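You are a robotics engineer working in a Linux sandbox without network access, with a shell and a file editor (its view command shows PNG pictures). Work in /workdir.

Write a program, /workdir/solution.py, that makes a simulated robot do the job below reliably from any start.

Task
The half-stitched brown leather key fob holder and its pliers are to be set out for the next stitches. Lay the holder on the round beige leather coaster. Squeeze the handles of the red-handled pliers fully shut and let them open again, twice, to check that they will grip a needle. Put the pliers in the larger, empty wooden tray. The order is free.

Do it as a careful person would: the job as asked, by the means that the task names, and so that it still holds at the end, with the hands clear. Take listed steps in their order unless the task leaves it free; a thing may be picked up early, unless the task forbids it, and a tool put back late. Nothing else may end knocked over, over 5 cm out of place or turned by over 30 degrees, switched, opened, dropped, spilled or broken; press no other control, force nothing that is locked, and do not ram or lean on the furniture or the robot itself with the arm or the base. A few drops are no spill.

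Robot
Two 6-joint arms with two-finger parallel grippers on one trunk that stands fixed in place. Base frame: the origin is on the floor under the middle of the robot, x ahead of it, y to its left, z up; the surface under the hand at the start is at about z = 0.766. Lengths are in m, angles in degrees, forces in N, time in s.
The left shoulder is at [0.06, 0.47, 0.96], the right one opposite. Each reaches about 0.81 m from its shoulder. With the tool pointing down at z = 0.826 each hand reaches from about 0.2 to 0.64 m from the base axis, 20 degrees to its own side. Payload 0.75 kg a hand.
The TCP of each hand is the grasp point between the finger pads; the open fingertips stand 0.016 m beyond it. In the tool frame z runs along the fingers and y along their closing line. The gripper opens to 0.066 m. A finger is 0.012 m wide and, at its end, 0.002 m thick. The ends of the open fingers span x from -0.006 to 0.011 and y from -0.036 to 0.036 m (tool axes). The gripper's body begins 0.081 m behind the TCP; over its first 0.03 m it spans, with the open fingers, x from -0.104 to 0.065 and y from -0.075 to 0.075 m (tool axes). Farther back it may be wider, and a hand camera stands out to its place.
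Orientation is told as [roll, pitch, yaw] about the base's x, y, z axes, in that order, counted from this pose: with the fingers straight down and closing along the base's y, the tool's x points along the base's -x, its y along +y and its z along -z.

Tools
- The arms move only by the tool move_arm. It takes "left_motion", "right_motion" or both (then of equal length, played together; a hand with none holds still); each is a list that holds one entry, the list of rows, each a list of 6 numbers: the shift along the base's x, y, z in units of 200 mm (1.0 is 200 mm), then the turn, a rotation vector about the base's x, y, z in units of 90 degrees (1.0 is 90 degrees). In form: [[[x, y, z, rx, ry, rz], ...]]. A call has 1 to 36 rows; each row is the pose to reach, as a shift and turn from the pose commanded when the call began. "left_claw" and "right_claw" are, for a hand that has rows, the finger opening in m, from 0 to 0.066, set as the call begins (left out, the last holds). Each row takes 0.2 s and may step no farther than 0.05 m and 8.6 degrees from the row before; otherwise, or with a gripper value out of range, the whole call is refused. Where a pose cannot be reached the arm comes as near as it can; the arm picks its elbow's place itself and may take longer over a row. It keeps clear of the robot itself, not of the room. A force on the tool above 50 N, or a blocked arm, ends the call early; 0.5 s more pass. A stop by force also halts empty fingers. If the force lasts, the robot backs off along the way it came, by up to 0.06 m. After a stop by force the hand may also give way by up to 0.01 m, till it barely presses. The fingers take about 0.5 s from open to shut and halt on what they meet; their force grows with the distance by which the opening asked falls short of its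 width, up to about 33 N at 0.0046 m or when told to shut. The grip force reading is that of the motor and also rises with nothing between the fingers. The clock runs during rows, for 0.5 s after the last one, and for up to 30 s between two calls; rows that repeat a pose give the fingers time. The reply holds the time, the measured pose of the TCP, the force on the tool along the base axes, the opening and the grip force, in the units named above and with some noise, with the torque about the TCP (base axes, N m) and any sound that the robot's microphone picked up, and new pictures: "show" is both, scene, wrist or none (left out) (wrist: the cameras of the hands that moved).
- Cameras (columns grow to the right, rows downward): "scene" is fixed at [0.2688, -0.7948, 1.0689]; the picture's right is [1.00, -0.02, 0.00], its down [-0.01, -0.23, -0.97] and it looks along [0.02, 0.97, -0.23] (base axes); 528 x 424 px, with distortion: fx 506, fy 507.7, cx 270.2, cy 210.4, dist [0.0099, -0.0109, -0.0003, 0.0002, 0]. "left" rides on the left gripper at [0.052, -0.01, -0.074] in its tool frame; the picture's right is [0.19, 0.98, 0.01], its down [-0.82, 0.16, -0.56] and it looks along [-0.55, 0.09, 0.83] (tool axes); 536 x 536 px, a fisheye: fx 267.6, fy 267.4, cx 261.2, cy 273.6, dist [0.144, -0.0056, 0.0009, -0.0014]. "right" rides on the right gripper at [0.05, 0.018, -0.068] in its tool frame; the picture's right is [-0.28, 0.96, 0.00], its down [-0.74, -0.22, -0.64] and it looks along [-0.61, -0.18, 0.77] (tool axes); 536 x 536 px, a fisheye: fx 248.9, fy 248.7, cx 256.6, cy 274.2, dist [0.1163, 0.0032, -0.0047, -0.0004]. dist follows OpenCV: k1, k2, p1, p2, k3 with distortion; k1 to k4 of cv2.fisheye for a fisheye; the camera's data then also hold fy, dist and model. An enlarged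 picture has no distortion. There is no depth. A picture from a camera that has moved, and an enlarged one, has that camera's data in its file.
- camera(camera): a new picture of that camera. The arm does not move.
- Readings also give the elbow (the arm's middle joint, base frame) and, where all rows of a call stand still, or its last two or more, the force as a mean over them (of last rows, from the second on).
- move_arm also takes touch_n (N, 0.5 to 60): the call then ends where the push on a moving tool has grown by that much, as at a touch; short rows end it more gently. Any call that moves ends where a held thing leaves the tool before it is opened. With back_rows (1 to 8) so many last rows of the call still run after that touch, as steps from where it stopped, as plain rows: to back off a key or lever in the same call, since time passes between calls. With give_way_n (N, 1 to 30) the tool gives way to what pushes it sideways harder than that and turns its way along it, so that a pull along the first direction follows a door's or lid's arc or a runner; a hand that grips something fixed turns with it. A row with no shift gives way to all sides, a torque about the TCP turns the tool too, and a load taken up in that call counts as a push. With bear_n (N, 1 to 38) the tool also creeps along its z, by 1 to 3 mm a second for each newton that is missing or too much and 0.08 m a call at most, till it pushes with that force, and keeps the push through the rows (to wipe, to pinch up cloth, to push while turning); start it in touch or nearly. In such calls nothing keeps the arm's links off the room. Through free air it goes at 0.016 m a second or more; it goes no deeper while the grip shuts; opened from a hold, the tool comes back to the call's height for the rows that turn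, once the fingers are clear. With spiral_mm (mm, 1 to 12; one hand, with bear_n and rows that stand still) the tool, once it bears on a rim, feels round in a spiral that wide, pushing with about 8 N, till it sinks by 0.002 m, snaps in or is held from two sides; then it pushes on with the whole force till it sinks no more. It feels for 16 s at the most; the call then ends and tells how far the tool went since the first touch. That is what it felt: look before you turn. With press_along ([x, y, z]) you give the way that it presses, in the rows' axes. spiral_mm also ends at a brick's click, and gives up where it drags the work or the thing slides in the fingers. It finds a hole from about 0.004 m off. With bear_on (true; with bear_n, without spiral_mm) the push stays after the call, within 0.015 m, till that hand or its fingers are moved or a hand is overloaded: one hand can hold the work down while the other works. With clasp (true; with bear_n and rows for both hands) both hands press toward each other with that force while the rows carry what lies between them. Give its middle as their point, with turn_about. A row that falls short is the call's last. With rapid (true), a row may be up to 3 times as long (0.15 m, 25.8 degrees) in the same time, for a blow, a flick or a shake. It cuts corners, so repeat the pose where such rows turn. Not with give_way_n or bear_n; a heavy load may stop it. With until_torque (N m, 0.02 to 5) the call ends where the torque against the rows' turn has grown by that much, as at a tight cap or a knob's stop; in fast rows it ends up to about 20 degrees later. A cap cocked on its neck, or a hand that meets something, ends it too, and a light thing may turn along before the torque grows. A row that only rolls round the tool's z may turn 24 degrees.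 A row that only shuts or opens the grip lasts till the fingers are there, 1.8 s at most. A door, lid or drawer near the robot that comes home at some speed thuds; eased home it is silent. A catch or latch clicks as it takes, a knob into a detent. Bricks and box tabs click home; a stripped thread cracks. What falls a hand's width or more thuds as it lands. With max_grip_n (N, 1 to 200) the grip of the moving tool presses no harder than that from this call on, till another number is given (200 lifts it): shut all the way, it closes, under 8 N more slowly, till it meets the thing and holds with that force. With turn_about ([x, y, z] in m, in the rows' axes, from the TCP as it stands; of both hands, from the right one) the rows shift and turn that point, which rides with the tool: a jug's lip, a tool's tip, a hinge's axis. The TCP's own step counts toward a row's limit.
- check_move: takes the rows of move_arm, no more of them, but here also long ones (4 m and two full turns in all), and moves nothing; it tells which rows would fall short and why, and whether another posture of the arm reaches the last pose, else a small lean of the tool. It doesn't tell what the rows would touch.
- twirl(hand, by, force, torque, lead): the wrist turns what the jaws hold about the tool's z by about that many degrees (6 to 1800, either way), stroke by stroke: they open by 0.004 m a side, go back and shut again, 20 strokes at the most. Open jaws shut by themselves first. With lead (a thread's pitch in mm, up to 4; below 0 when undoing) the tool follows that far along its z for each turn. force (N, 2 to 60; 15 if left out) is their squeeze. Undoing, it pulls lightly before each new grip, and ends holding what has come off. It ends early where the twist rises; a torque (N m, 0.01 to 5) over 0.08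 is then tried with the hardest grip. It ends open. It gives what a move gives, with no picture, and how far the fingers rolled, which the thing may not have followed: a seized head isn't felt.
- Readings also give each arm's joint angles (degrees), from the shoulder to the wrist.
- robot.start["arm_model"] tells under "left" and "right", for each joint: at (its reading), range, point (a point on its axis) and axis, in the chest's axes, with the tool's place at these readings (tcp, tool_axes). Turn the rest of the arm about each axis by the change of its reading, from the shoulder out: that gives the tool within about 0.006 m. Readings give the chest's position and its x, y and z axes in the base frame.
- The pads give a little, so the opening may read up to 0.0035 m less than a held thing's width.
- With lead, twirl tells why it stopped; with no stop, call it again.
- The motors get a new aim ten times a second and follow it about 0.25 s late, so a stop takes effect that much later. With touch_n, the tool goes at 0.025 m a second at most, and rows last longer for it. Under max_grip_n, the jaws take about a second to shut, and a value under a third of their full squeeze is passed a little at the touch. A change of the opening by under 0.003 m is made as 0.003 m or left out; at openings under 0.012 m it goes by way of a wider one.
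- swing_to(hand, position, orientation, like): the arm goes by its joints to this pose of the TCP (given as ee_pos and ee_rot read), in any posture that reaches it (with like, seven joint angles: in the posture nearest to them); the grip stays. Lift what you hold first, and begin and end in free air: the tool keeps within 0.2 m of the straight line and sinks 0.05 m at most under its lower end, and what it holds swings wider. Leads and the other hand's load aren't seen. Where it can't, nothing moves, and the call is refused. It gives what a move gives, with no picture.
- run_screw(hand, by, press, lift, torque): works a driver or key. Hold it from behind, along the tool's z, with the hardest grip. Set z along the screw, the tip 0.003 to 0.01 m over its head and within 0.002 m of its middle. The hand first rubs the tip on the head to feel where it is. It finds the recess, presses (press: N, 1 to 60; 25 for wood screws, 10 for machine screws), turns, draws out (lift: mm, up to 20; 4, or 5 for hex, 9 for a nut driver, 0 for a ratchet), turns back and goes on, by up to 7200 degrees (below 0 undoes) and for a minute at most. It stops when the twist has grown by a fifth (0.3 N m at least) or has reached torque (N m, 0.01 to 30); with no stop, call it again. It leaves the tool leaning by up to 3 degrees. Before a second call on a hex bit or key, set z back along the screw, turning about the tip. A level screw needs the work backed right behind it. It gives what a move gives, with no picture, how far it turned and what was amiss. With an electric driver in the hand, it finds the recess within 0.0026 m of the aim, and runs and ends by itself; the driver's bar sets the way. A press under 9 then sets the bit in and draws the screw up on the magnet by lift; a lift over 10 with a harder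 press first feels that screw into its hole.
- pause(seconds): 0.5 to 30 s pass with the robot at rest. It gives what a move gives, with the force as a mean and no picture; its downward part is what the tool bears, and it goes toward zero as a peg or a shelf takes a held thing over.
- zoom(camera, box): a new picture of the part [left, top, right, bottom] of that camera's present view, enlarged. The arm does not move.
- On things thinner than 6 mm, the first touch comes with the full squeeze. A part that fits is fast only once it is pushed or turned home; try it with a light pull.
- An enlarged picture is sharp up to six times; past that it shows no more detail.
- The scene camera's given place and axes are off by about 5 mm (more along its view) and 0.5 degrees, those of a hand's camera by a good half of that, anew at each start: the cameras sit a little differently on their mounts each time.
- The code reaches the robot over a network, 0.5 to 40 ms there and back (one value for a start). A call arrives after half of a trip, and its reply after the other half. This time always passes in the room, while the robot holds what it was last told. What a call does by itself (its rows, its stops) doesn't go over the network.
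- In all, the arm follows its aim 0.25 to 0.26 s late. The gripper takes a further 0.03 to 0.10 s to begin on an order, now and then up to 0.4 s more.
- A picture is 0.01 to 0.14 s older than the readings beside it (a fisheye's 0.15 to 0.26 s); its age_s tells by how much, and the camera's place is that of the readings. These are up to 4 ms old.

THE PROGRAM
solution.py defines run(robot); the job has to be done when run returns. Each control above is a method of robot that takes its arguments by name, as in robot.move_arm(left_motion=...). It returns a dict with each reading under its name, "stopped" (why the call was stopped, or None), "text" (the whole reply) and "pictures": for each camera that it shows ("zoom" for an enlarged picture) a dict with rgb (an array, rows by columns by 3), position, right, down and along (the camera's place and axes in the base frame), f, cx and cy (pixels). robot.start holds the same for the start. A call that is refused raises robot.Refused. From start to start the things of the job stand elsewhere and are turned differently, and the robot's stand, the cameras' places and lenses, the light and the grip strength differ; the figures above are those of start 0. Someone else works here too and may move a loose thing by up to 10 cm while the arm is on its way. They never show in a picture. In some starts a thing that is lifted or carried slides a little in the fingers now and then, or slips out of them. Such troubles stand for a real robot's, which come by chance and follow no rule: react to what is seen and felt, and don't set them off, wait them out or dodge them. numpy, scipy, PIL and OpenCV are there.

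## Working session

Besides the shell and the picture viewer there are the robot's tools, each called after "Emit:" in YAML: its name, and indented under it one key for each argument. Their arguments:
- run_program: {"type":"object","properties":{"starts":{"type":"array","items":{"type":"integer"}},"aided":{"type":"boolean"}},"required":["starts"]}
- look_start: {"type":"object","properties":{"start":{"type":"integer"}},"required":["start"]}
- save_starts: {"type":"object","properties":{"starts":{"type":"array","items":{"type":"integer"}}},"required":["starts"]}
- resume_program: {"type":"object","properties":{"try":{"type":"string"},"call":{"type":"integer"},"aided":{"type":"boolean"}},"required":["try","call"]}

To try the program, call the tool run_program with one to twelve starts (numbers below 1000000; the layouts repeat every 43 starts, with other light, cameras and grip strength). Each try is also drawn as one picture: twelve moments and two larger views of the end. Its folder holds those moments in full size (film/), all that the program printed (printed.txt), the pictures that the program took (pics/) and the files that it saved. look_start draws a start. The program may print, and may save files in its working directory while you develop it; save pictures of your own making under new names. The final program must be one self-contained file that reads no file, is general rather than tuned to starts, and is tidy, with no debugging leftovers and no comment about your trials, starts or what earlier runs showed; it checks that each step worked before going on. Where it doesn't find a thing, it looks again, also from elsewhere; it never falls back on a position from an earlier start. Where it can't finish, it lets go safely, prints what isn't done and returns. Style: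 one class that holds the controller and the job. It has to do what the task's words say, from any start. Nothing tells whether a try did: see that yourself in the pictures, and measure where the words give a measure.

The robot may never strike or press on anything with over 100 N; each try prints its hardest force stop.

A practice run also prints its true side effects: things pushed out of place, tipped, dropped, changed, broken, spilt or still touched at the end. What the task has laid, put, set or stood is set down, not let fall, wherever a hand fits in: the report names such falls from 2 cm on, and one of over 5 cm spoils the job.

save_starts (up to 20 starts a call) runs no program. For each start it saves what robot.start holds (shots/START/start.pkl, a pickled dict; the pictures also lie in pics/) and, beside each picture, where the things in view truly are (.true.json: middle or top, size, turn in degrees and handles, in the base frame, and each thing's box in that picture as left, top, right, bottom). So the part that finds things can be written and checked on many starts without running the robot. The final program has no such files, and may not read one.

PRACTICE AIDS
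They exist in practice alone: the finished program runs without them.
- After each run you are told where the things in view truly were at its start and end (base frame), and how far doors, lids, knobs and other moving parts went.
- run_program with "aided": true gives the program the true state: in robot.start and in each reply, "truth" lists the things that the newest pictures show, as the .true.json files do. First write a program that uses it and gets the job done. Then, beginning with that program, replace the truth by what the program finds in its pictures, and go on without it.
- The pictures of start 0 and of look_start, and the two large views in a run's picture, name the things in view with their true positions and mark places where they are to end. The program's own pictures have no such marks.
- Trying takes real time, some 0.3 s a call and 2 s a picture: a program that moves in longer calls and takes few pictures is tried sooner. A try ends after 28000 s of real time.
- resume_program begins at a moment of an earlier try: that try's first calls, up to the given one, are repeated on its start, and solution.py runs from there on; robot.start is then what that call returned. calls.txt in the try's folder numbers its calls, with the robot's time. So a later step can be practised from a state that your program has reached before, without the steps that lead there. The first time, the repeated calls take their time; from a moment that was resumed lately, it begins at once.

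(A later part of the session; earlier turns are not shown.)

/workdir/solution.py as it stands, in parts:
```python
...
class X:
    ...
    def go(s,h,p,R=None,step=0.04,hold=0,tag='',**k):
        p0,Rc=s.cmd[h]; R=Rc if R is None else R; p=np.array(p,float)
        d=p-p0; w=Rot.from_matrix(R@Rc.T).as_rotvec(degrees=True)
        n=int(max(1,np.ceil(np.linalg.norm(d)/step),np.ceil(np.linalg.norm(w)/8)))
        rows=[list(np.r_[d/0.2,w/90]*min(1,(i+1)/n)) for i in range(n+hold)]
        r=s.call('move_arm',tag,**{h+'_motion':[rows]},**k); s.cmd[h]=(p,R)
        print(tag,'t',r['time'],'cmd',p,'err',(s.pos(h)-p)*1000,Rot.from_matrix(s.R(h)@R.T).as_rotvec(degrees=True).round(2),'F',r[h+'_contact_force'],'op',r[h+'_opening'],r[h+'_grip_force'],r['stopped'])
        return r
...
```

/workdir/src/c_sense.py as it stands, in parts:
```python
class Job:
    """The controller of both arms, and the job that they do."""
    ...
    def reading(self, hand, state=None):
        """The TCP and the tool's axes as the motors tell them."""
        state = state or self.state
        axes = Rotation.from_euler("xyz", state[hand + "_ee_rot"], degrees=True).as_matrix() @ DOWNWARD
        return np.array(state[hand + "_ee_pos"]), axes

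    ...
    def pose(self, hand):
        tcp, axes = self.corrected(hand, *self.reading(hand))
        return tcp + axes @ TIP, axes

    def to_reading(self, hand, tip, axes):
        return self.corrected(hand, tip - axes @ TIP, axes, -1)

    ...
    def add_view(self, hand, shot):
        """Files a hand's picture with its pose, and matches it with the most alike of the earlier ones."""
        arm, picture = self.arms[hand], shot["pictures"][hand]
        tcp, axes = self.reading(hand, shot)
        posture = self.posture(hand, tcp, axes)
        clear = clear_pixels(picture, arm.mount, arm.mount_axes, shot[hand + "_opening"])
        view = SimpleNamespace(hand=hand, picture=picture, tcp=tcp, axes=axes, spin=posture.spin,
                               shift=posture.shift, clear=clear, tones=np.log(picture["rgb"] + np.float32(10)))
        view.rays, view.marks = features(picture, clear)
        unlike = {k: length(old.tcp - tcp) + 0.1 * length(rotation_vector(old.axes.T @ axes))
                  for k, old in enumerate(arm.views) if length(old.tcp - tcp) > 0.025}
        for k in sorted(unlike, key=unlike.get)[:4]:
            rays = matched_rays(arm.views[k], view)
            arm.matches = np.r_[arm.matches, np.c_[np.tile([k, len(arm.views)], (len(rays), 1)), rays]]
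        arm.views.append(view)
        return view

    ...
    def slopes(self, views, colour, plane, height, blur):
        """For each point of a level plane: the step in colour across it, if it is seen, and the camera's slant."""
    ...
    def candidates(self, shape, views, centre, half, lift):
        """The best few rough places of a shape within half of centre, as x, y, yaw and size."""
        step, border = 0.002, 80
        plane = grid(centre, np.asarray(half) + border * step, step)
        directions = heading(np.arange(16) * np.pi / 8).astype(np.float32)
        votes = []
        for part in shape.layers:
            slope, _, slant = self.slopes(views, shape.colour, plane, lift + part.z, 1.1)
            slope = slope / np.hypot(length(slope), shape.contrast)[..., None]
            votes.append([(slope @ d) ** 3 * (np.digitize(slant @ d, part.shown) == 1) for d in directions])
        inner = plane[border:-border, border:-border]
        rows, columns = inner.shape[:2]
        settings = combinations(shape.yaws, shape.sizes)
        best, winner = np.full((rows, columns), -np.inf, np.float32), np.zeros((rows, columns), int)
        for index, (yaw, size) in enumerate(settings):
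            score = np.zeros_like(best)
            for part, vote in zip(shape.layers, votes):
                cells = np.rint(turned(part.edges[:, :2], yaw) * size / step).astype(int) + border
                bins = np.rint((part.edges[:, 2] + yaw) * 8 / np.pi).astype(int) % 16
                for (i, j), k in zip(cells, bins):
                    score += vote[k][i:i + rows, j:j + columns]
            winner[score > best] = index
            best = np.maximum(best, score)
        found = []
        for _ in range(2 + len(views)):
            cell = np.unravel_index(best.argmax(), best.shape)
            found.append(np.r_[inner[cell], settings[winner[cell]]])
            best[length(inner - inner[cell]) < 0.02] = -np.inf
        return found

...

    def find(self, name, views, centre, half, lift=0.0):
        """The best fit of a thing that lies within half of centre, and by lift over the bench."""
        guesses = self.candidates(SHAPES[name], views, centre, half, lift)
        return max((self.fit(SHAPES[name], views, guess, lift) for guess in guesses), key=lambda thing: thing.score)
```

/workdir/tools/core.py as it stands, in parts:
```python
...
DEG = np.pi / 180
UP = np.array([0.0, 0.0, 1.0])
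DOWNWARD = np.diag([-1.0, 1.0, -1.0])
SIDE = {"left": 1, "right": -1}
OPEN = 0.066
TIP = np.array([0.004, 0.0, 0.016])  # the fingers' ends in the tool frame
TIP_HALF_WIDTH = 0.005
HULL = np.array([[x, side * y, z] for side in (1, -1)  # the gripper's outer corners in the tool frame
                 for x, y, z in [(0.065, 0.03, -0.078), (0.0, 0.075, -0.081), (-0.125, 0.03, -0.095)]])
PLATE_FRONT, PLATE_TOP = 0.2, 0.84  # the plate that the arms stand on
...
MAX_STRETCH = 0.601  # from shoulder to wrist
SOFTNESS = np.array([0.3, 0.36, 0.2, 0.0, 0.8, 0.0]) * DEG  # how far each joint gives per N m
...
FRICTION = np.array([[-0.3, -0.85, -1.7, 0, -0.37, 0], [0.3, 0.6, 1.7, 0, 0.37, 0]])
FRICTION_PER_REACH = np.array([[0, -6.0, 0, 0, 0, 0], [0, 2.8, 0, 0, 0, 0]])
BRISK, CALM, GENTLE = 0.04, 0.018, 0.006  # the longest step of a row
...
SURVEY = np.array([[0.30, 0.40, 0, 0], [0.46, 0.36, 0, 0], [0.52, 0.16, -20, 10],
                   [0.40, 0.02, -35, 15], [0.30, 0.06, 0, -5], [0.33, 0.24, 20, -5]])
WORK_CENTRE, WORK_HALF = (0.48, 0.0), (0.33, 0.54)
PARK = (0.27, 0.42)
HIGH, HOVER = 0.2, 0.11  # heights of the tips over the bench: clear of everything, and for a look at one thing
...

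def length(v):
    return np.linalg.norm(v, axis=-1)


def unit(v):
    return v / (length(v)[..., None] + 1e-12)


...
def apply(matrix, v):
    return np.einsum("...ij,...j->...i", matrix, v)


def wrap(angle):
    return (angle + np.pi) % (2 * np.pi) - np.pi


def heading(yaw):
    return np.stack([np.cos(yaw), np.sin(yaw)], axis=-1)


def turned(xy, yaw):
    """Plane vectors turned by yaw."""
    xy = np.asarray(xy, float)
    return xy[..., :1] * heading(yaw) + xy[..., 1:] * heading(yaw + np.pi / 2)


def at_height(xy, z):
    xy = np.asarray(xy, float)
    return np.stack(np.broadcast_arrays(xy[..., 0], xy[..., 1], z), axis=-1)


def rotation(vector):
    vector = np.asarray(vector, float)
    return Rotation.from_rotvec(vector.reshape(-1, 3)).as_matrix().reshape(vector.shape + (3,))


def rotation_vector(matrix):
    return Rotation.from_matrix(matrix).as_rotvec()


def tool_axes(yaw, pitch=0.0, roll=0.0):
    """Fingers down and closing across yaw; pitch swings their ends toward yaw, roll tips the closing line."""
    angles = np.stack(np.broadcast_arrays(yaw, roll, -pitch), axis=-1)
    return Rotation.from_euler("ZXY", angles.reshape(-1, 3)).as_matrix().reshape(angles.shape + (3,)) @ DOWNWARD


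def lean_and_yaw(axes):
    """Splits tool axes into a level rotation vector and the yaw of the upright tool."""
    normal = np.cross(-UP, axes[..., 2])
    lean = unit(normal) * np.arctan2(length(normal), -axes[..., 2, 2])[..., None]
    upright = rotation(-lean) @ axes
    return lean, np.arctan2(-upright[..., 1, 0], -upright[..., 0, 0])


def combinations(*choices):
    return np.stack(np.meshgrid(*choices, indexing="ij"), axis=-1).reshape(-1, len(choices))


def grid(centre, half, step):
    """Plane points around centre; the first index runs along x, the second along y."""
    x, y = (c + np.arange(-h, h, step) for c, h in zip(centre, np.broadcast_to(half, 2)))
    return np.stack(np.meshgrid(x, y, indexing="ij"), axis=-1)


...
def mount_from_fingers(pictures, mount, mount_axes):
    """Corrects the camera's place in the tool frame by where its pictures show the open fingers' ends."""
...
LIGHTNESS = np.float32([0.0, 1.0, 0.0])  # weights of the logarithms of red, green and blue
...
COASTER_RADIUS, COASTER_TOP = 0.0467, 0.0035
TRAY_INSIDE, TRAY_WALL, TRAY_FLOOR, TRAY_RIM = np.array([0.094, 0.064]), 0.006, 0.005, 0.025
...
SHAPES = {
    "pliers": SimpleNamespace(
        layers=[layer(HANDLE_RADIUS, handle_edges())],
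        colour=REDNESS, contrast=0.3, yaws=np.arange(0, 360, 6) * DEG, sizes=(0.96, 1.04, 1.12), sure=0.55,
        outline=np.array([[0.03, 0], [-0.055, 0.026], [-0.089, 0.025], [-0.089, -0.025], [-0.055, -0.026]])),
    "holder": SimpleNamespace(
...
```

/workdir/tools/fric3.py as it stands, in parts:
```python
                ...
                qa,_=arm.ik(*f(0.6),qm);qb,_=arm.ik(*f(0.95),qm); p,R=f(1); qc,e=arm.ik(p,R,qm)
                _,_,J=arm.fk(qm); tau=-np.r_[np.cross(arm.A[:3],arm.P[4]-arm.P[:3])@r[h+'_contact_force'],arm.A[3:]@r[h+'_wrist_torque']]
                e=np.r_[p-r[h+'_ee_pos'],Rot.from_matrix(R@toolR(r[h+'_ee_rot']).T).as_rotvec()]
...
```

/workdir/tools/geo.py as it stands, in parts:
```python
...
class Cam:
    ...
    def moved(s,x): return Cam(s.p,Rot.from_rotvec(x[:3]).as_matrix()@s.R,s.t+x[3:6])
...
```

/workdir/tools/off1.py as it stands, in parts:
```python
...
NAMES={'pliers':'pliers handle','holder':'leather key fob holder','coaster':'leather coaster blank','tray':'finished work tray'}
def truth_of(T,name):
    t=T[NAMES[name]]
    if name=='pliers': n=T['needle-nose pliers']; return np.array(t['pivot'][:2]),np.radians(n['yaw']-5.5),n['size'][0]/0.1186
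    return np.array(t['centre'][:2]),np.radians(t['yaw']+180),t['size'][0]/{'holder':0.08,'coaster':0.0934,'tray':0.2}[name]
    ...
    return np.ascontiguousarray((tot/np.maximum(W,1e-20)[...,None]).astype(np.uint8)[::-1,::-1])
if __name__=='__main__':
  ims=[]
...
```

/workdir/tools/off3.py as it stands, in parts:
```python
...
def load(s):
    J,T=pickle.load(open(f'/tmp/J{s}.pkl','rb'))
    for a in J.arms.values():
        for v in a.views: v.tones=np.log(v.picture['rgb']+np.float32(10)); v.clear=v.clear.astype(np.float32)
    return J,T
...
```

View /workdir/view/a.png

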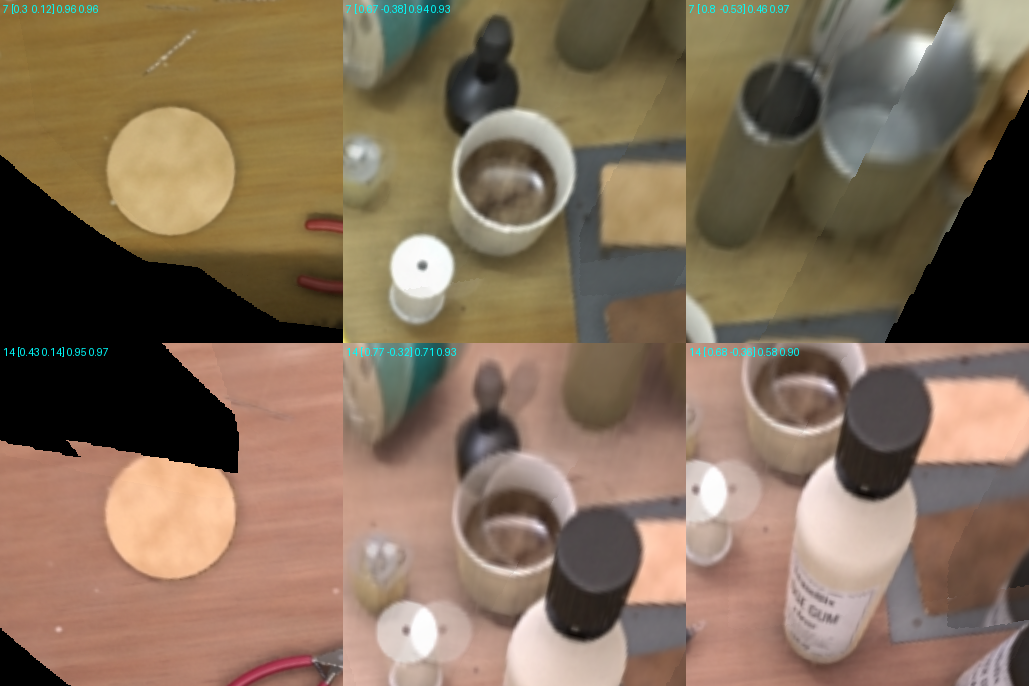

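```bash
cd /workdir && python3 - <<'EOF'
s=open('src/c_sense.py').read()
s=s.replace("for _ in range(2 + len(views)):","for _ in range(4):")
s=s[:s.index("    def find(")]+'''    def fits(self, name, views, centre, half, lift=0.0):
        """The convincing fits of a thing within half of centre and by lift over the bench, the best first."""
        shape = SHAPES[name]
        found = [self.fit(shape, views, guess, lift) for guess in self.candidates(shape, views, centre, half, lift)]
        return sorted((thing for thing in found if thing.score >= shape.sure), key=lambda thing: -thing.score)

    def clutter(self, hand, points):
        """The strongest edge within a centimetre of each of these points of the bench."""
        step = 0.002
        plane = grid(WORK_CENTRE, WORK_HALF, step)
        slope, seen, _ = self.slopes(self.arms[hand].overview, LIGHTNESS, plane, 0.002, 1.1)
        strength = cv2.dilate(np.where(seen, length(slope), 1).astype(np.float32), np.ones((11, 11), np.uint8))
        return map_coordinates(strength, np.moveaxis((points - plane[0, 0]) / step, -1, 0), order=0, cval=1.0)

    def note(self, hand, name, thing):
        """Keeps where a hand saw a thing; the other hand keeps its own sighting unless the thing has moved."""
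        for other, arm in self.arms.items():
            if other == hand or name not in arm.things or displacement(name, arm.things[name], thing) > 0.03:
                arm.things[name] = thing

    def photograph(self, hand):
        return self.command(hand, np.zeros((1, 6)), show="wrist")

    def look(self, hand):
        view = self.add_view(hand, self.photograph(hand))
        self.calibrate(hand)
        return view

    def spot(self, name, view):
        """Finds a thing in a view, near its last known place; tells whether it was there."""
        things = self.arms[view.hand].things
        found = self.fits(name, [view], things[name].xy, 0.13, things[name].lift)
        if found:
            self.note(view.hand, name, found[0])
        return bool(found)

    def scan(self, hand, height, shift):
        """Photographs this hand's half of the bench from above, and parks the hand."""
        arm, side, shots = self.arms[hand], SIDE[hand], []
        for x, y, yaw, pitch in SURVEY + shift:
            self.travel(hand, np.array([x, side * y, height]), tool_axes(side * yaw * DEG, pitch * DEG))
            shots.append(self.photograph(hand))
        if not arm.views:
            arm.mount = mount_from_fingers([shot["pictures"][hand] for shot in shots], arm.mount, arm.mount_axes)
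        arm.overview = [self.add_view(hand, shot) for shot in shots]
        self.calibrate(hand)
        self.park(hand)

    def survey(self, names):
        """Searches the whole bench for these things with both hands, if need be again from other places."""
        for shift in ([0, 0, 0, 0], [-0.04, -0.05, -30, -5], [0.02, 0.04, 25, 10]):
            for hand in SIDE:
                self.park(hand)
            for hand in SIDE:
                self.scan(hand, self.high(), shift)
            missing = []
            for name in names:
                sightings = [(self.merit(hand, name, thing), hand, thing) for hand, arm in self.arms.items()
                             for thing in self.fits(name, arm.overview, WORK_CENTRE, WORK_HALF)]
                sightings = sorted((s for s in sightings if s[0] >= SHAPES[name].sure), key=lambda s: s[0])
                for _, hand, thing in sightings:
                    self.note(hand, name, thing)
                if not sightings:
                    missing.append(name)
            names = missing
            if not names:
                return
        raise RuntimeError("not found: " + ", ".join(names))

    def merit(self, hand, name, thing):
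        """The score of a sighting, less the edges inside a thing that should be plain and empty."""
        if name not in ("coaster", "tray"):
            return thing.score
        inside = thing.xy + np.multiply.outer([0.2, 0.4, 0.55], outline(name, thing) - thing.xy)
        return thing.score - np.median(self.clutter(hand, inside))
'''
open('src/c_sense.py','w').write(s)
s=open('src/b_shapes.py').read()
s+='''

def placed(thing, xy, yaw, lift):
    """The same thing at another place, or at many."""
    return SimpleNamespace(xy=xy, yaw=yaw, size=thing.size, lift=lift)


def outline(name, thing):
    """The corners of the ground that a thing covers."""
    return thing.xy[..., None, :] + thing.size * turned(SHAPES[name].outline, np.asarray(thing.yaw)[..., None])


def displacement(name, before, after):
    """How far the outline of a thing has shifted between two sightings."""
    if name == "coaster":
        return length(after.xy - before.xy)
    return length(outline(name, before)[:, None] - outline(name, after)).min(axis=1).max()


def depth_inside(tray, points):
    """How far plane points lie inside the tray's walls; negative outside."""
    return np.min(TRAY_INSIDE * tray.size - np.abs(turned(points - tray.xy, -tray.yaw)), axis=-1)


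def grasp_choices(part):
    """Ways to take a part, as rows of: place along the thing, tip height, skew, pitch, roll and cost."""
    if part == "dome":
        along, height, usual_skew, usual_roll = 0.004, 0.009, 15, 8
        skews, pitches, rolls = np.arange(-24, 25, 4), np.arange(-20, 51, 5), np.arange(-9, 10, 3)
    else:
        along, height, usual_skew, usual_roll = {"handles": -0.06, "joint": -0.001}[part], 0.0, 6, 3
        skews, pitches, rolls = (-6, 0, 6), np.arange(-30, 46, 5), (-3, 0, 3)
    end, skew, pitch, roll = combinations((0, 180), skews, pitches, rolls).T
    cost = (skew / usual_skew) ** 2 + (pitch / 50) ** 2 + (roll / usual_roll) ** 2 + end / 900
    return np.c_[np.tile([along, height], (len(cost), 1)), np.c_[end + skew, pitch, roll] * DEG, cost]


def squared_up(grasps):
    """Grasps as they are once the closing fingers have turned the thing into line."""
    grasps = grasps.copy()
    grasps[..., 2] = np.round(grasps[..., 2] / np.pi) * np.pi
    return grasps
'''
open('src/b_shapes.py','w').write(s)
EOF
cat > src/d_move.py <<'EOF'

    # -------------------------------------------------------------------------------------- moving

    def command(self, hand, rows, **options):
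        """Plays rows of shifts and rotation vectors, counted from the present command."""
        scaled = rows / np.repeat([0.2, 90 * DEG], 3)
        reply = self.robot.move_arm(**{hand + "_motion": [scaled.tolist()]}, **options)
        self.state.update(reply)
        if reply["stopped"]:
            raise RuntimeError(f"the {hand} hand was stopped: {reply['stopped']}")
        return reply

    def lead(self, hand):
        """How far the command of each joint is ahead of the joint, judged by the motors' torque."""
        tcp, axes = self.reading(hand)
        posture = self.posture(hand, tcp, axes)
        levers = posture.shift - np.cross(posture.spin.T, self.arms[hand].hand * axes[:, 2]).T
        force, torque = (np.array(self.state[hand + key]) for key in ("_contact_force", "_wrist_torque"))
        return -np.r_[force @ levers[:, :3], torque @ posture.spin[:, 3:]] * SOFTNESS

    def coordinates(self, hand, tip, axes):
        """A pose as six numbers that can be blended without winding the wrist past its stop."""
        lean, yaw = lean_and_yaw(axes)
        waist = self.posture(hand, tip, axes).waist
        return np.r_[tip, turned(lean[:2], -yaw), waist + wrap(yaw - waist)]

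    def rows_along(self, hand, path):
        """Rows that lead the soft joints along a path of coordinates, ahead by what their friction takes."""
        arm = self.arms[hand]
        frames = rotation(path[:, 5:] * UP) @ rotation(at_height(path[:, 3:5], 0.0)) @ DOWNWARD
        tcps, frames = self.to_reading(hand, path[:, :3], frames)
        spans = tcps - arm.hand * frames[..., 2] - arm.shoulder
        room = np.sqrt(MAX_STRETCH ** 2 - spans[:, 2] ** 2)
        tcps -= unit(spans * [1, 1, 0]) * np.maximum(length(spans[:, :2]) - room, 0)[:, None]
        tcps[0], frames[0] = self.reading(hand)
        posture = self.posture(hand, tcps, frames)
        limits = (FRICTION + FRICTION_PER_REACH * posture.radius[:, None, None]) * SOFTNESS
        leads = [self.lead(hand)]
        excess = leads[0] - np.clip(leads[0], *limits[0])
        limits += [np.minimum(excess, 0), np.maximum(excess, 0)]
        for step, limit in zip(np.diff(posture.angles, axis=0), limits[1:]):
            leads.append(np.clip(leads[-1] + 10 * step, *limit))
        tcps = tcps + apply(posture.shift, leads)
        frames = rotation(apply(posture.spin, leads)) @ frames
        steps = np.diff(np.c_[tcps, rotation_vector(frames @ frames[0].T)], axis=0)
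        parts = 1 + np.maximum(length(steps[:, :3]) / 0.048, length(steps[:, 3:]) / (8.3 * DEG)).astype(int)
        return np.cumsum(np.repeat(steps / parts[:, None], parts, axis=0), axis=0)[:36]

    def move(self, hand, tip, axes, pace=BRISK):
        """Moves straight to a pose, starting and ending softly."""
        goal, legs = self.coordinates(hand, tip, axes), 2
        while legs > 1:
            start = self.coordinates(hand, *self.pose(hand))
            change = goal - start
            count = 1.57 * max(length(change[:3]), length(change[3:]) / 3.2) / pace
            legs = 1 + int(count / 26)
            share = (1 - np.cos(np.linspace(0, np.pi, 3 + int(count / legs)))) / 2
            self.command(hand, self.rows_along(hand, start + np.r_[share, 1][:, None] * change / legs))

    def settle(self, hand, tip, axes, tolerance):
        """Moves to a pose and corrects what is left of the error across the bench."""
        for _ in range(4):
            self.move(hand, tip, axes, CALM)
            if length((self.pose(hand)[0] - tip) * [1, 1, 0.3]) < tolerance:
                break

    def move_to_height(self, hand, z, pace=BRISK):
        tip, axes = self.pose(hand)
        self.move(hand, at_height(tip[:2], z), axes, pace)

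    def travel(self, hand, tip, axes):
        """Goes up, across and down, so that the way across lies as high as the higher end."""
        rise = tip[2] - self.pose(hand)[0][2]
        if rise > 0.02:
            self.move_to_height(hand, tip[2])
        elif rise < -0.03:
            self.move(hand, tip - rise * UP, axes)
        self.move(hand, tip, axes)

    def high(self):
        """A height at which the tips are clear of all that stands on the bench."""
        benches = [arm.bench for arm in self.arms.values() if arm.bench is not None]
        return benches[0] + HIGH if benches else min(self.robot.start[hand + "_ee_pos"][2] for hand in SIDE) + 0.02

    def park(self, hand):
        place = np.array([PARK[0], SIDE[hand] * PARK[1], self.high()])
        if length(self.pose(hand)[0] - place) > 0.03:
            self.travel(hand, place, DOWNWARD)

    def relax(self, hand):
        """Takes the command back to where the hand is, so that it no longer presses."""
        posture, lead = self.posture(hand, *self.reading(hand)), self.lead(hand)
        self.command(hand, -np.outer([0.5, 1], np.r_[posture.shift @ lead, posture.spin @ lead]))

    def grip(self, hand, opening, force=200):
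        """Opens or shuts the fingers, and tells the opening at which they came to rest."""
        self.command(hand, np.zeros((5, 6)), max_grip_n=force, **{hand + "_claw": opening})
        return self.state[hand + "_opening"]
EOF
cat > src/e_job.py <<'EOF'

    # ------------------------------------------------------------------------------------ planning

    def grasp_pose(self, hand, thing, grasp, above=0.0):
        """The hand's poses for grasps on a thing, or that far above them."""
        along, height, skew, pitch, roll, _ = np.moveaxis(grasp, -1, 0)
        yaw = thing.yaw + skew
        xy = thing.xy + (along * thing.size)[..., None] * heading(thing.yaw)
        z = self.arms[hand].bench + thing.lift + above + height * thing.size + TIP_HALF_WIDTH * np.abs(np.sin(pitch))
        # The finger nearer to the robot rides a little higher, lest it catch on the bench's edge.
        return at_height(xy, z), tool_axes(yaw, pitch, roll + 1.2 * DEG * np.sin(yaw))

    def strain(self, hand, thing, grasp):
        """How awkward grasps are for the arm; infinite if out of reach or without room for the gripper."""
        arm = self.arms[hand]
        tip, axes = self.grasp_pose(hand, thing, grasp)
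        posture = self.posture(hand, *self.to_reading(hand, tip, axes))
        raised = self.posture(hand, *self.to_reading(hand, tip + 0.025 * UP, axes))
        stretch = np.maximum(posture.stretch, raised.stretch)
        twist = np.abs(wrap(lean_and_yaw(axes)[1] - posture.waist))
        corners = tip[..., None, :] + (HULL - TIP) @ np.swapaxes(axes, -1, -2)
        floor = arm.bench + np.where(depth_inside(arm.things["tray"], corners[..., :2]) > -0.035, 0.036, 0.018)
        floor = np.where(corners[..., 0] < PLATE_FRONT + 0.01, np.maximum(floor, PLATE_TOP + 0.005), floor)
        possible = ((stretch < MAX_STRETCH) & (posture.lean < arm.max_lean - 1.5 * DEG) & (posture.radius > 0.13)
                    & (np.abs(posture.bend - 67 * DEG) < 52 * DEG) & (twist < 145 * DEG)
                    & np.all(corners[..., 2] > floor, axis=-1))
        cost = np.exp((stretch - MAX_STRETCH) / 0.008) + np.exp((posture.lean - arm.max_lean) / (3 * DEG))
        return np.where(possible, cost + (twist / (150 * DEG)) ** 4, np.inf)

    def plan(self, name, part, targets=None, hands=SIDE):
        """The easiest hand and grasp for a part, and the target that suits it best; None if there is none."""
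        plans = []
        for hand in hands:
            thing, grasps = self.arms[hand].things[name], grasp_choices(part)
            grasps[:, 5] += self.strain(hand, thing, grasps)
            grasps = grasps[np.argsort(grasps[:, 5])[:150]]
            places, cost = targets(hand, name, part) if targets else (placed(thing, thing.xy[None], np.r_[thing.yaw], thing.lift), 0)
            cost = cost + grasps[:, 5:] + self.strain(hand, places, squared_up(grasps)[:, None])
            i, k = np.unravel_index(cost.argmin(), cost.shape)
            if np.isfinite(cost[i, k]):
                plans.append(SimpleNamespace(hand=hand, grasp=grasps[i], cost=cost[i, k], targets=targets,
                                             place=placed(thing, places.xy[k], places.yaw[k], places.lift)))
        return min(plans, key=lambda plan: plan.cost, default=None)

    def in_tray(self, hand, name, part):
        """Places on the tray's floor, and their costs."""
        thing, tray = (self.arms[hand].things[key] for key in (name, "tray"))
        x, y, yaw = combinations(np.arange(-3, 4) * 0.01, (-0.015, 0, 0.015), np.arange(0, 360, 10) * DEG).T
        xy = tray.xy + turned(np.c_[x, y] + 0.03 * thing.size * heading(yaw), tray.yaw)
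        places = placed(thing, xy, tray.yaw + yaw, TRAY_FLOOR * tray.size)
        room = depth_inside(tray, outline(name, places)).min(axis=-1)
        roomy = room > 0.01
        return placed(thing, xy[roomy], places.yaw[roomy], places.lift), (0.014 / room[roomy]) ** 2

    def on_coaster(self, hand, name, part):
        """Places on the middle of the coaster, and their costs."""
        thing, coaster = (self.arms[hand].things[key] for key in (name, "coaster"))
        turn = np.arange(-170, 181, 10) * DEG
        places = placed(thing, np.tile(coaster.xy, (len(turn), 1)), thing.yaw + turn, COASTER_TOP * coaster.size)
        return places, (turn / np.pi) ** 2

    def for_other_hand(self, hand, name, part):
        """Places on the bare bench where the other hand can take a thing, and their costs."""
        things, taker = self.arms[hand].things, other(hand)
        thing, tray, coaster = things[name], things["tray"], things["coaster"]
        x, y, yaw = combinations(np.arange(0.26, 0.6, 0.02), np.arange(-0.2, 0.21, 0.02), np.arange(0, 360, 20) * DEG).T
        corners = outline(name, placed(thing, np.c_[x, y], yaw, 0.0))
        middle = corners.mean(axis=1, keepdims=True)
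        ground = np.concatenate([middle + share * (corners - middle) for share in (0.25, 0.55, 0.85, 1.1)], axis=1)
        own = outline(name, thing).astype(np.float32)
        cost = 5 * self.clutter(hand, ground).max(axis=1) + 2 * length(np.c_[x, y] - thing.xy)
        cost[(depth_inside(tray, ground).max(axis=1) > -0.025) | (length(ground - coaster.xy).min(axis=1) < 0.065)
             | (middle[:, 0, 0] < min(tray.xy[0], coaster.xy[0]))] = np.inf
        best = np.argsort(cost)[:400]
        places, grasps = placed(thing, np.c_[x, y][best], yaw[best], 0.0), grasp_choices(part)
        grasps = grasps[grasps[:, 5] < 0.4]
        return places, cost[best] + np.min(grasps[:, 5:] + self.strain(taker, places, grasps[:, None]), axis=0)

    # ------------------------------------------------------------------------------------ handling

    def watch(self, hand, *names):
        """Looks for things from where the hand is, then from around there, then all over the bench."""
        tip, axes = self.pose(hand)
        _, yaw = lean_and_yaw(axes)
        for shift in (None, (-0.07, 0.0), (-0.03, 0.06), (-0.03, -0.06)):
            if shift:
                spot = at_height(tip[:2] + turned(shift, yaw), self.arms[hand].bench + 0.15)
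                self.travel(hand, np.maximum(spot, [PARK[0], -1, 0]), axes)
            view = self.look(hand)
            names = [name for name in names if not self.spot(name, view)]
            if not names:
                return
        self.survey(names)

    def approach(self, name, part, targets, opening):
        """Brings open fingers to just above a part, looking again at each height on the way down."""
        heights, slack = (HOVER, 0.05, 0.02), (np.inf, 0.025, 0.008)
        level, plan = 0, None
        for _ in range(12):
            if level < 2:
                hands = [plan.hand] if level else SIDE
                plan = (self.plan(name, part, targets, hands) or self.plan(name, part, targets)
                        or targets and self.plan(name, part, self.for_other_hand))
                if not plan:
                    raise RuntimeError(f"no hand reaches the {name}")
            hand, things = plan.hand, self.arms[plan.hand].things
            goal = self.grasp_pose(hand, things[name], plan.grasp, heights[min(level, 2)])
            error = self.coordinates(hand, *goal) - self.coordinates(hand, *self.pose(hand))
            if level and length(error[:2]) + 0.04 * length(error[3:]) > (0.07, 0.025, 0.008)[level - 1]:
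                level = 0
                continue
            if level == 0:
                self.park(other(hand))
                self.travel(hand, *goal)
            elif level == 1:
                self.move(hand, *goal, CALM)
            elif level == 2:
                self.settle(hand, *goal, 0.002)
            else:
                if opening < OPEN:
                    self.grip(hand, opening)
                return plan
            self.watch(hand, name)
            level += 1
        raise RuntimeError(f"the hand does not come to rest over the {name}")

    def lower(self, hand, thing, grasp, press):
        """Goes down to a grasp's pose, and by press beyond it to be sure of a touch."""
        self.settle(hand, *self.grasp_pose(hand, thing, grasp, 0.013), 0.0015)
        self.move(hand, *self.grasp_pose(hand, thing, grasp, -press), GENTLE)
        self.relax(hand)
        return self.pose(hand)[0][2] - self.grasp_pose(hand, thing, grasp)[0][2]

    def rise(self, hand):
        """Draws the open fingers up and clear of what they held."""
        bench = self.arms[hand].bench
        if self.pose(hand)[0][2] < bench + HOVER - 0.02:
            self.move_to_height(hand, bench + 0.05, 0.012)
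            self.move_to_height(hand, bench + HOVER)
        if self.state[hand + "_opening"] < OPEN - 0.004:
            self.grip(hand, OPEN)

    def squeeze_pliers(self):
        plan = self.approach("pliers", "handles", None, OPEN)
        hand, pliers = plan.hand, self.arms[plan.hand].things["pliers"]
        if self.lower(hand, pliers, plan.grasp, 0.005) > 0.005:
            raise RuntimeError("the fingers came down on the handles")
        while self.squeezes < 2:
            shut = self.grip(hand, 0.0)
            opened = self.grip(hand, OPEN)
            if not 0.03 < shut / pliers.size < 0.044 or opened < OPEN - 0.004:
                raise RuntimeError(f"the handles went to {shut * 1000:.0f} mm and the fingers back to {opened * 1000:.0f} mm")
            self.squeezes += 1
        self.rise(hand)
        return True

    def carry(self, name, part, targets, opening, force, press):
        plan = self.approach(name, part, targets, opening)
        hand, thing, grasp = plan.hand, self.arms[plan.hand].things[name], squared_up(plan.grasp)
        if self.lower(hand, thing, plan.grasp, press) > 0.005:
            raise RuntimeError(f"the fingers came down on the {name}")
        self.grip(hand, 0.0, force)
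        self.move_to_height(hand, self.pose(hand)[0][2] + 0.04, 0.01)
        self.move(hand, *self.grasp_pose(hand, plan.place, grasp, 0.04 - plan.place.lift), CALM)
        self.spot("tray" if name == "pliers" else "coaster", self.look(hand))
        self.lower(hand, plan.place, grasp, 0.004)
        self.grip(hand, opening)
        self.note(hand, name, plan.place)
        self.rise(hand)
        return hand

    def stow_pliers(self):
        hand = self.carry("pliers", "joint", self.in_tray, 0.034, 200, 0.005)
        self.watch(hand, "pliers")
        things = self.arms[hand].things
        return depth_inside(things["tray"], outline("pliers", things["pliers"])).min() > 0

    def lay_holder(self):
        hand = self.carry("holder", "dome", self.on_coaster, OPEN, 20, 0.0)
        self.watch(hand, "holder")
        things = self.arms[hand].things
        return length(things["holder"].xy - things["coaster"].xy) < 0.012

    def run(self):
        self.survey(list(SHAPES))
        for step in (self.squeeze_pliers, self.stow_pliers, self.lay_holder):
            for _ in range(2):
                if step():
                    break
        for hand in SIDE:
            self.park(hand)


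def run(robot):
    Job(robot).run()
EOF
python3 - <<'EOF'
s=open('/workdir/src/a_head.py').read()
s=s.replace('''def length(v):''','''def other(hand):
    return "left" if hand == "right" else "right"


def length(v):''')
open('/workdir/src/a_head.py','w').write(s)
s=open('/workdir/src/c_sense.py').read()
s=s.replace('''        for other, arm in self.arms.items():
            if other == hand or name not in arm.things or displacement(name, arm.things[name], thing) > 0.03:
                arm.things[name] = thing
''','''        self.arms[hand].things[name] = thing
        known = self.arms[other(hand)].things
        if name not in known or displacement(name, known[name], thing) > 0.03:
            known[name] = thing
''')
open('/workdir/src/c_sense.py','w').write(s)
EOF
cat > src/z_debug.py <<'EOF'


# ==== development harness ====
import pickle, time, traceback
np.set_printoptions(suppress=True, precision=1, linewidth=220)
def mm(v): return np.round(np.asarray(v) * 1000, 1)
def th(t): return f"xy {mm(t.xy)} yaw {wrap(t.yaw)/DEG:.1f} size {t.size:.3f} lift {mm(t.lift)}" + (f" score {t.score:.2f} seen {t.seen:.2f}" if hasattr(t, "score") else "")
class Debug(Job):
    def say(self, *a):
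        print(f"[{self.n} t{self.state['time']:.0f}]", *a, file=self.log, flush=True)
    def __init__(self, robot):
        self.log = open("log.txt", "w"); self.n = 0; self.shots = []; self.spots = []
        super().__init__(robot)
    def command(self, hand, rows, **o):
        self.n += 1
        try: return super().command(hand, rows, **o)
        except RuntimeError as e:
            self.say("STOP", e, "F", self.state[hand + "_contact_force"], "open", mm(self.state[hand + "_opening"]), "tip", mm(self.pose(hand)[0])); raise
    def move(self, hand, tip, axes, *a, **k):
        super().move(hand, tip, axes, *a, **k)
        p, r = self.pose(hand); b = self.arms[hand].bench or 0
        self.say("  move", hand, mm(tip - b * UP), "err", mm(p - tip), rotation_vector(r @ axes.T) / DEG, "F", self.state[hand + "_contact_force"], "open", mm(self.state[hand + "_opening"]), "str", mm(self.posture(hand, *self.reading(hand)).stretch))
    def grip(self, hand, opening, *a, **k):
        r = super().grip(hand, opening, *a, **k)
        self.say("grip", hand, mm(opening), "->", mm(r), self.state[hand + "_grip_force"], "tip", mm(self.pose(hand)[0] - (self.arms[hand].bench or 0) * UP))
        if opening == 0 and PEEK: self.robot.camera(camera=hand); self.n += 1
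        return r
    def calibrate(self, hand):
        super().calibrate(hand); a = self.arms[hand]
        self.say("  cal", hand, len(a.matches), a.errors / DEG, mm(a.bench), "mount", mm(a.mount))
    def fit(self, shape, views, guess, lift, *a, **k):
        t = super().fit(shape, views, guess, lift, *a, **k); self.last = getattr(self, "last", []) + [t]; return t
    def fits(self, name, views, centre, half, *a, **k):
        self.last = []; r = super().fits(name, views, centre, half, *a, **k); L = sorted(self.last, key=lambda t: -t.score)
        self.say("see" if r else "MISS", name, views[0].hand, len(views), th(L[0]), [round(float(t.score), 2) for t in L[1:]])
        arm = self.arms[views[0].hand]
        self.spots.append(dict(n=self.n, name=name, ok=bool(r), thing=L[0], hand=views[0].hand, views=[[id(w) for w in arm.views].index(id(v)) for v in views], errors=arm.errors, bench=arm.bench, centre=centre))
        return r
    def plan(self, name, part, *a, **k):
        p = super().plan(name, part, *a, **k)
        self.say("plan", name, part, *([p.hand, p.grasp[2:5] / DEG, round(p.cost, 2), getattr(p.targets, "__name__", ""), th(p.place)] if p else ["none"])); return p
    def lower(self, hand, *a, **k):
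        r = super().lower(hand, *a, **k); self.say("lowered, left over", mm(r)); return r
    def dump(self):
        for a in self.arms.values():
            a.matches = a.matches.astype(np.float32)
            for v in a.views: v.tones = v.marks = v.rays = None; v.clear = v.clear > 0.5
        pickle.dump((self.arms, self.spots), open("job.pkl", "wb"))
PEEK = True
def run(robot):
    job = Debug(robot); t = time.process_time()
    try: job.run()
    except Exception: print(traceback.format_exc()[-700:])
    print("calls", job.n, "cpu", round(time.process_time() - t)); job.dump()
EOF
cat > build.sh <<'EOF'
#!/bin/bash
cd /workdir
cat src/a_head.py src/b_shapes.py src/c_sense.py src/d_move.py src/e_job.py > tools/core.py
if [ "$1" = final ]; then cp tools/core.py solution.py; else cat tools/core.py src/z_debug.py > solution.py; fi
python3 -m py_compile solution.py && wc -l solution.py
EOF
chmod +x build.sh; ./build.sh
cat > tools/offplan.py <<'EOF'
import sys,time,pickle,json; sys.path.insert(0,'/workdir/tools')
from off1 import *
from truth import things
def alltall(s):
    o={}
    for c in ('scene','left','right'):
        for t in json.load(open(f'/workdir/shots/{s}/pics/000_{c}.true.json'))['things']:
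            if t['name'] in('lid','clamp jaw','clamp screw'): o[t['name']+str(t['centre'])]=t
    return list(o.values())
def job(s):
    d=pickle.load(open(f'shots/{s}/start.pkl','rb')); T=things(s); J=Job(SimpleNamespace(start=d))
    for a in J.arms.values():
        a.bench=T[NAMES['holder']]['foot_top_z'][0]
        for n in NAMES:
            xy,yaw,sz=truth_of(T,n); a.things[n]=SimpleNamespace(xy=xy,yaw=np.float64(yaw),size=sz,lift=0.0)
    J.clutter=lambda h,p:np.zeros(p.shape[:-1])
    return J
def clearance(J,hand,pose,tall):
    arm=J.arms[hand]; tip,ax=pose; p=J.posture(hand,tip-ax@TIP,ax); w=tip-ax@TIP-arm.hand*ax[:,2]
    e=arm.shoulder+arm.upper*np.r_[np.sin(p.lean)*heading(p.waist),np.cos(p.lean)]
    t=np.linspace(0,1,30)[:,None]; P=np.r_[arm.shoulder+t*(e-arm.shoulder),e+t*(w-e),w+t*(tip-w)]; H=tip+(HULL-TIP)@ax.T; best=1
    for o in tall:
        c=np.array(o['centre']); top=c[2]+(0.01 if o['name']=='lid' else 0.035)
        for Q,r in ((P,0.035),(H,0.0)):
            best=min(best,(np.hypot(np.maximum(length(Q[:,:2]-c[:2])-0.025,0),np.maximum(Q[:,2]-top,0))-r).min())
    return round(best*1000)
if __name__=='__main__':
  for s in range(20):
    J=job(s); o=[]; t=time.time(); tall=alltall(s)
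    for name,part,tg in (('pliers','handles',None),('pliers','joint',J.in_tray),('holder','dome',J.on_coaster)):
        p=J.plan(name,part,tg); rel=''
        if not p and tg: p=J.plan(name,part,J.for_other_hand); rel='RELAY'
        if p:
            cl=[clearance(J,p.hand,J.grasp_pose(p.hand,x,g),tall) for x,g in ((J.arms[p.hand].things[name],p.grasp),(p.place,squared_up(p.grasp)))]
            o.append(f"{rel}{p.hand[0]} {np.round(p.grasp[2:5]/DEG).astype(int)} c{p.cost:.1f} turn{wrap(p.place.yaw-J.arms[p.hand].things[name].yaw)/DEG:.0f} {cl}")
        else: o.append('NONE')
    print(s,len(tall),' | '.join(o),round(time.time()-t,1))
EOF
OMP_NUM_THREADS=1 python3 tools/offplan.py
```

```text
961 solution.py
0 2 r [0 0 0] c0.0 turn0 [298, 298] | r [ 0 10  0] c0.2 turn-26 [271, 395] | l [-12  40  -6] c2.3 turn-20 [210, 119] 0.3
1 1 l [180   0   0] c0.2 turn0 [361, 361] | l [180  30   0] c0.8 turn2 [332, 374] | l [-16  50  -3] c2.8 turn-10 [295, 167] 0.3
2 2 l [0 0 0] c0.0 turn0 [240, 240] | RELAYl [0 0 0] c0.4 turn-72 [225, 292] | l [-20  45  -6] c3.8 turn-40 [203, 184] 0.8
3 2 r [0 0 0] c0.0 turn0 [226, 226] | r [ 0 10  0] c0.3 turn51 [207, 130] | r [ 0 45  0] c1.1 turn20 [221, 121] 0.2
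4 0 l [180   5   0] c0.3 turn0 [1000, 1000] | r [0 0 0] c0.4 turn-168 [1000, 1000] | r [ 0 35  0] c0.7 turn30 [1000, 1000] 0.3
5 2 l [0 0 0] c0.0 turn0 [371, 371] | l [ 0 40  0] c3.4 turn-23 [406, 193] | l [-12  50  -3] c2.1 turn-20 [322, 568] 0.3
6 1 l [180  10   0] c0.3 turn0 [293, 293] | r [ 0 -5  0] c0.3 turn-164 [307, 504] | l [-24  50  -6] c4.7 turn-30 [222, 124] 0.3
7 3 l [ 0  0 -3] c1.0 turn0 [263, 263] | r [180  -5   3] c1.4 turn16 [245, 334] | r [ 0 30  0] c0.4 turn20 [138, 154] 0.2
8 0 l [ 0 10  0] c0.1 turn0 [1000, 1000] | r [0 0 0] c0.3 turn29 [1000, 1000] | l [-16  50  -6] c3.2 turn-30 [1000, 1000] 0.2
9 2 l [180   0   0] c0.2 turn0 [122, 122] | r [180  25   0] c0.9 turn92 [157, 461] | r [ 0 25  0] c0.4 turn50 [214, 228] 0.3
10 4 r [180   0   0] c0.2 turn0 [220, 220] | r [180  -5   0] c0.6 turn10 [264, 138] | r [ 0 35  0] c0.6 turn0 [262, 179] 0.2
11 1 r [180  10   0] c0.3 turn0 [70, 70] | r [180   0   0] c0.5 turn59 [101, 414] | r [ 0 15  0] c0.1 turn10 [204, 116] 0.2
12 2 l [ 0 15  0] c0.1 turn0 [373, 373] | r [ 0 -5  0] c0.2 turn114 [273, 204] | r [ 0 30  0] c0.4 turn10 [221, 212] 0.3
13 2 r [180   0   0] c0.2 turn0 [221, 221] | r [180   0   0] c0.4 turn3 [251, 96] | r [ 0 35  0] c0.7 turn10 [223, 163] 0.2
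14 4 l [0 0 0] c0.0 turn0 [269, 269] | r [180   5   0] c0.4 turn-120 [293, 94] | l [-20  40  -6] c3.5 turn-40 [196, 164] 0.3
15 2 l [ 0 -5  0] c0.2 turn0 [180, 180] | l [180  45   0] c1.8 turn74 [89, 403] | l [-20  50  -3] c3.4 turn-40 [238, 236] 0.2
16 1 r [0 0 0] c0.0 turn0 [268, 268] | r [0 0 0] c0.2 turn-15 [248, 407] | l [-8 20 -6] c1.4 turn-30 [189, 85] 0.3
17 1 r [180   0   0] c0.2 turn0 [166, 166] | r [180   0   0] c0.5 turn-26 [222, 555] | r [ 0 25  0] c0.3 turn10 [217, 141] 0.2
18 0 r [180   0   0] c0.2 turn0 [1000, 1000] | r [180   0   0] c0.5 turn92 [1000, 1000] | r [ 0 30  0] c0.4 turn20 [1000, 1000] 0.2
19 2 l [0 0 0] c0.0 turn0 [212, 212] | RELAYl [0 0 0] c0.4 turn29 [187, 209] | l [-24  50  -3] c4.4 turn-40 [203, 189] 1.0
```

Emit:
run_program:
  starts: [3,0]

```text
start 3: the program ran to its end; ended at 213 s after 102 calls; force stops 0; side effects: none; picture: runs/004_start3/film.png
truly, at the start (base frame, m): leather key fob holder middle [0.571, 0.031, 0.765], turned -142.0 degrees; leather coaster blank middle [0.413, 0.152, 0.756], turned -77.0 degrees; pliers handle middle [0.393, -0.007, 0.759], turned to 11.0 degrees (shut 11.0, open 0.0); needle-nose pliers middle [0.412, -0.021, 0.758], turned 35.0 degrees; finished work tray middle [0.363, -0.259, 0.766], turned 81.0 degrees; thread burner button middle [0.495, -0.241, 0.771], slid to -0.0 (shut 0.0, open 0.002); spare harness needle middle [0.464, 0.074, 0.755], turned -128.0 degrees; thread burner middle [0.499, -0.229, 0.762], turned -109.0 degrees; spare harness needle middle [0.483, 0.074, 0.755], turned -98.0 degrees; broken needle point middle [0.489, 0.123, 0.755], turned -81.0 degrees; spare harness needle middle [0.509, 0.084, 0.755], turned -105.0 degrees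; lid middle [0.573, -0.339, 0.86], turned 53.0 degrees; waxed thread middle [0.514, -0.054, 0.755]; clamp screw middle [0.513, 0.308, 0.833], turned to 0.0 degrees (shut 0.0, open 720.0); opened needle packet middle [0.51, 0.236, 0.755], its own corners [[0.473, 0.262, 0.754], [0.488, 0.196, 0.754], [0.548, 0.21, 0.754], [0.533, 0.275, 0.754]], 100% lying open; bone folder middle [0.554, 0.167, 0.757], turned -19.0 degrees
truly, at the end (base frame, m): leather key fob holder middle [0.41, 0.152, 0.769], turned -121.0 degrees; leather coaster blank middle [0.414, 0.153, 0.756], turned -77.0 degrees; pliers handle middle [0.349, -0.264, 0.764], turned to 11.0 degrees (shut 11.0, open 0.0); needle-nose pliers middle [0.372, -0.257, 0.764], turned 87.0 degrees; finished work tray middle [0.363, -0.259, 0.766], turned 81.0 degrees; clamp jaw middle [0.507, 0.38, 0.835], slid to 0.0 (shut 0.0, open 0.007); lid middle [0.5, -0.513, 0.86], turned -179.0 degrees; clamp screw middle [0.513, 0.308, 0.833], turned to 0.0 degrees (shut 0.0, open 720.0); black dye bottle middle [0.5, -0.513, 0.809], turned -179.0 degrees; leather offcut middle [0.509, 0.48, 0.756], turned 35.0 degrees; lid middle [0.573, -0.339, 0.86], turned 53.0 degrees; car key fob unlock button middle [0.398, 0.142, 0.772], slid to -0.0 (shut 0.0, open 0.001); car key fob middle [0.412, 0.154, 0.766], turned -121.0 degrees; opened needle packet middle [0.51, 0.236, 0.755], its own corners [[0.473, 0.262, 0.754], [0.488, 0.196, 0.754], [0.548, 0.21, 0.754], [0.533, 0.275, 0.754]], 100% lying open; car key fob lock button middle [0.408, 0.136, 0.772], slid to -0.0 (shut 0.0, open 0.001); thread burner button middle [0.495, -0.241, 0.771], slid to -0.0 (shut 0.0, open 0.002)
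truly, parts that move: pliers handle turns from 11 (shut) to 0 (open) degrees: 11 at the start, -0 to 11 on the way, 11 at the end; thread burner button slides from 0 (shut) to 2 (open) mm: -0 at the start, -0 to -0 on the way, -0 at the end; clamp screw turns from 0 (shut) to 720 (open) degrees: 0 at the start, 0 to 0 on the way, 0 at the end; clamp jaw slides from 0 (shut) to 7 (open) mm: 0 at the start, 0 to 0 on the way, 0 at the end; car key fob lock button slides from 0 (shut) to 1 (open) mm: -0 at the start, -0 to -0 on the way, -0 at the end; red key loop ring turns from -140 (shut) to 140 (open) degrees: -0 at the start, -0 to -0 on the way, -0 at the end; car key fob unlock button slides from 0 (shut) to 1 (open) mm: -0 at the start, -0 to -0 on the way, -0 at the end
calls 102 cpu 47

start 0: the program ran to its end; ended at 188 s after 88 calls; force stops 0; side effects: broken point was pushed out of place; picture: runs/004_start0/film.png
truly, at the start (base frame, m): leather key fob holder middle [0.597, 0.079, 0.777], turned -148.0 degrees; leather coaster blank middle [0.435, 0.24, 0.767], turned 91.0 degrees; pliers handle middle [0.267, 0.051, 0.77], turned to 11.0 degrees (shut 11.0, open 0.0); needle-nose pliers middle [0.29, 0.059, 0.77], turned 88.0 degrees; finished work tray middle [0.356, -0.15, 0.778], turned 56.0 degrees; thread burner button middle [0.526, -0.137, 0.782], slid to -0.0 (shut 0.0, open 0.002); thread burner middle [0.522, -0.125, 0.774], turned -74.0 degrees; clamp screw middle [0.565, 0.368, 0.847], turned to 0.0 degrees (shut 0.0, open 720.0); opened needle packet middle [0.555, 0.294, 0.766], its own corners [[0.519, 0.324, 0.766], [0.528, 0.256, 0.766], [0.59, 0.264, 0.766], [0.582, 0.332, 0.766]], 100% lying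 open; bone folder middle [0.592, 0.22, 0.769], turned -25.0 degrees; clamp jaw middle [0.566, 0.442, 0.848], slid to 0.0 (shut 0.0, open 0.008); waxed thread middle [0.588, -0.031, 0.766]; waxed thread middle [0.649, 0.082, 0.769]; glue spatula middle [0.638, 0.315, 0.768], turned -75.0 degrees; thread spool middle [0.599, -0.282, 0.786], turned -64.0 degrees; harness needle middle [0.637, -0.011, 0.766], turned 134.0 degrees
truly, at the end (base frame, m): leather key fob holder middle [0.504, 0.176, 0.777], turned -163.0 degrees; leather coaster blank middle [0.435, 0.24, 0.767], turned 91.0 degrees; pliers handle middle [0.34, -0.152, 0.776], turned to 11.0 degrees (shut 11.0, open 0.0); needle-nose pliers middle [0.365, -0.155, 0.776], turned 63.0 degrees; finished work tray middle [0.356, -0.15, 0.778], turned 56.0 degrees; car key fob unlock button middle [0.487, 0.177, 0.781], slid to -0.0 (shut 0.0, open 0.001); car key fob lock button middle [0.491, 0.164, 0.781], slid to -0.0 (shut 0.0, open 0.001); car key fob middle [0.506, 0.176, 0.775], turned -163.0 degrees; spare harness needle middle [0.487, 0.134, 0.766], turned -138.0 degrees; broken needle point middle [0.527, 0.16, 0.766], turned -115.0 degrees; spare harness needle middle [0.507, 0.141, 0.766], turned -123.0 degrees; spare harness needle middle [0.527, 0.135, 0.766], turned -103.0 degrees; thread tail middle [0.54, 0.139, 0.768]; bone folder middle [0.592, 0.22, 0.769], turned -25.0 degrees; opened needle packet middle [0.555, 0.294, 0.766], its own corners [[0.519, 0.324, 0.766], [0.528, 0.256, 0.766], [0.59, 0.264, 0.766], [0.582, 0.332, 0.766]], 100% lying open; waxed thread middle [0.62, 0.097, 0.77]
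truly, parts that move: pliers handle turns from 11 (shut) to 0 (open) degrees: 11 at the start, -0 to 11 on the way, 11 at the end; thread burner button slides from 0 (shut) to 2 (open) mm: -0 at the start, -0 to -0 on the way, -0 at the end; clamp screw turns from 0 (shut) to 720 (open) degrees: 0 at the start, 0 to 0 on the way, 0 at the end; clamp jaw slides from 0 (shut) to 8 (open) mm: 0 at the start, 0 to 0 on the way, 0 at the end; burnisher spindle turns from 0 (shut) to 360 (open) degrees: 0 at the start, 0 to 0 on the way, 0 at the end; car key fob unlock button slides from 0 (shut) to 1 (open) mm: -0 at the start, -0 to -0 on the way, -0 at the end; car key fob lock button slides from 0 (shut) to 1 (open) mm: -0 at the start, -0 to -0 on the way, -0 at the end
 tip, axes, *a, **k)
    ~~~~~~~~~~~~^^^^^^^^^^^^^^^^^^^^^^^^^^
  File "solution.py", line 672, in move
    self.command(hand, self.rows_along(hand, start + np.r_[share, 1][:, None] * change / legs))
    ~~~~~~~~~~~~^^^^^^^^^^^^^^^^^^^^^^^^^^^^^^^^^^^^^^^^^^^^^^^^^^^^^^^^^^^^^^^^^^^^^^^^^^^^^^^
  File "solution.py", line 923, in command
    try: return super().command(hand, rows, **o)
                ~~~~~~~~~~~~~~~^^^^^^^^^^^^^^^^^
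  File "solution.py", line 624, in command
    raise RuntimeError(f"the {hand} hand was stopped: {reply['stopped']}")
RuntimeError: the left hand was stopped: stopped in row 14 (left hand): the held thing left the tool; the commanded pose is now the measured one

calls 88 cpu 45
```

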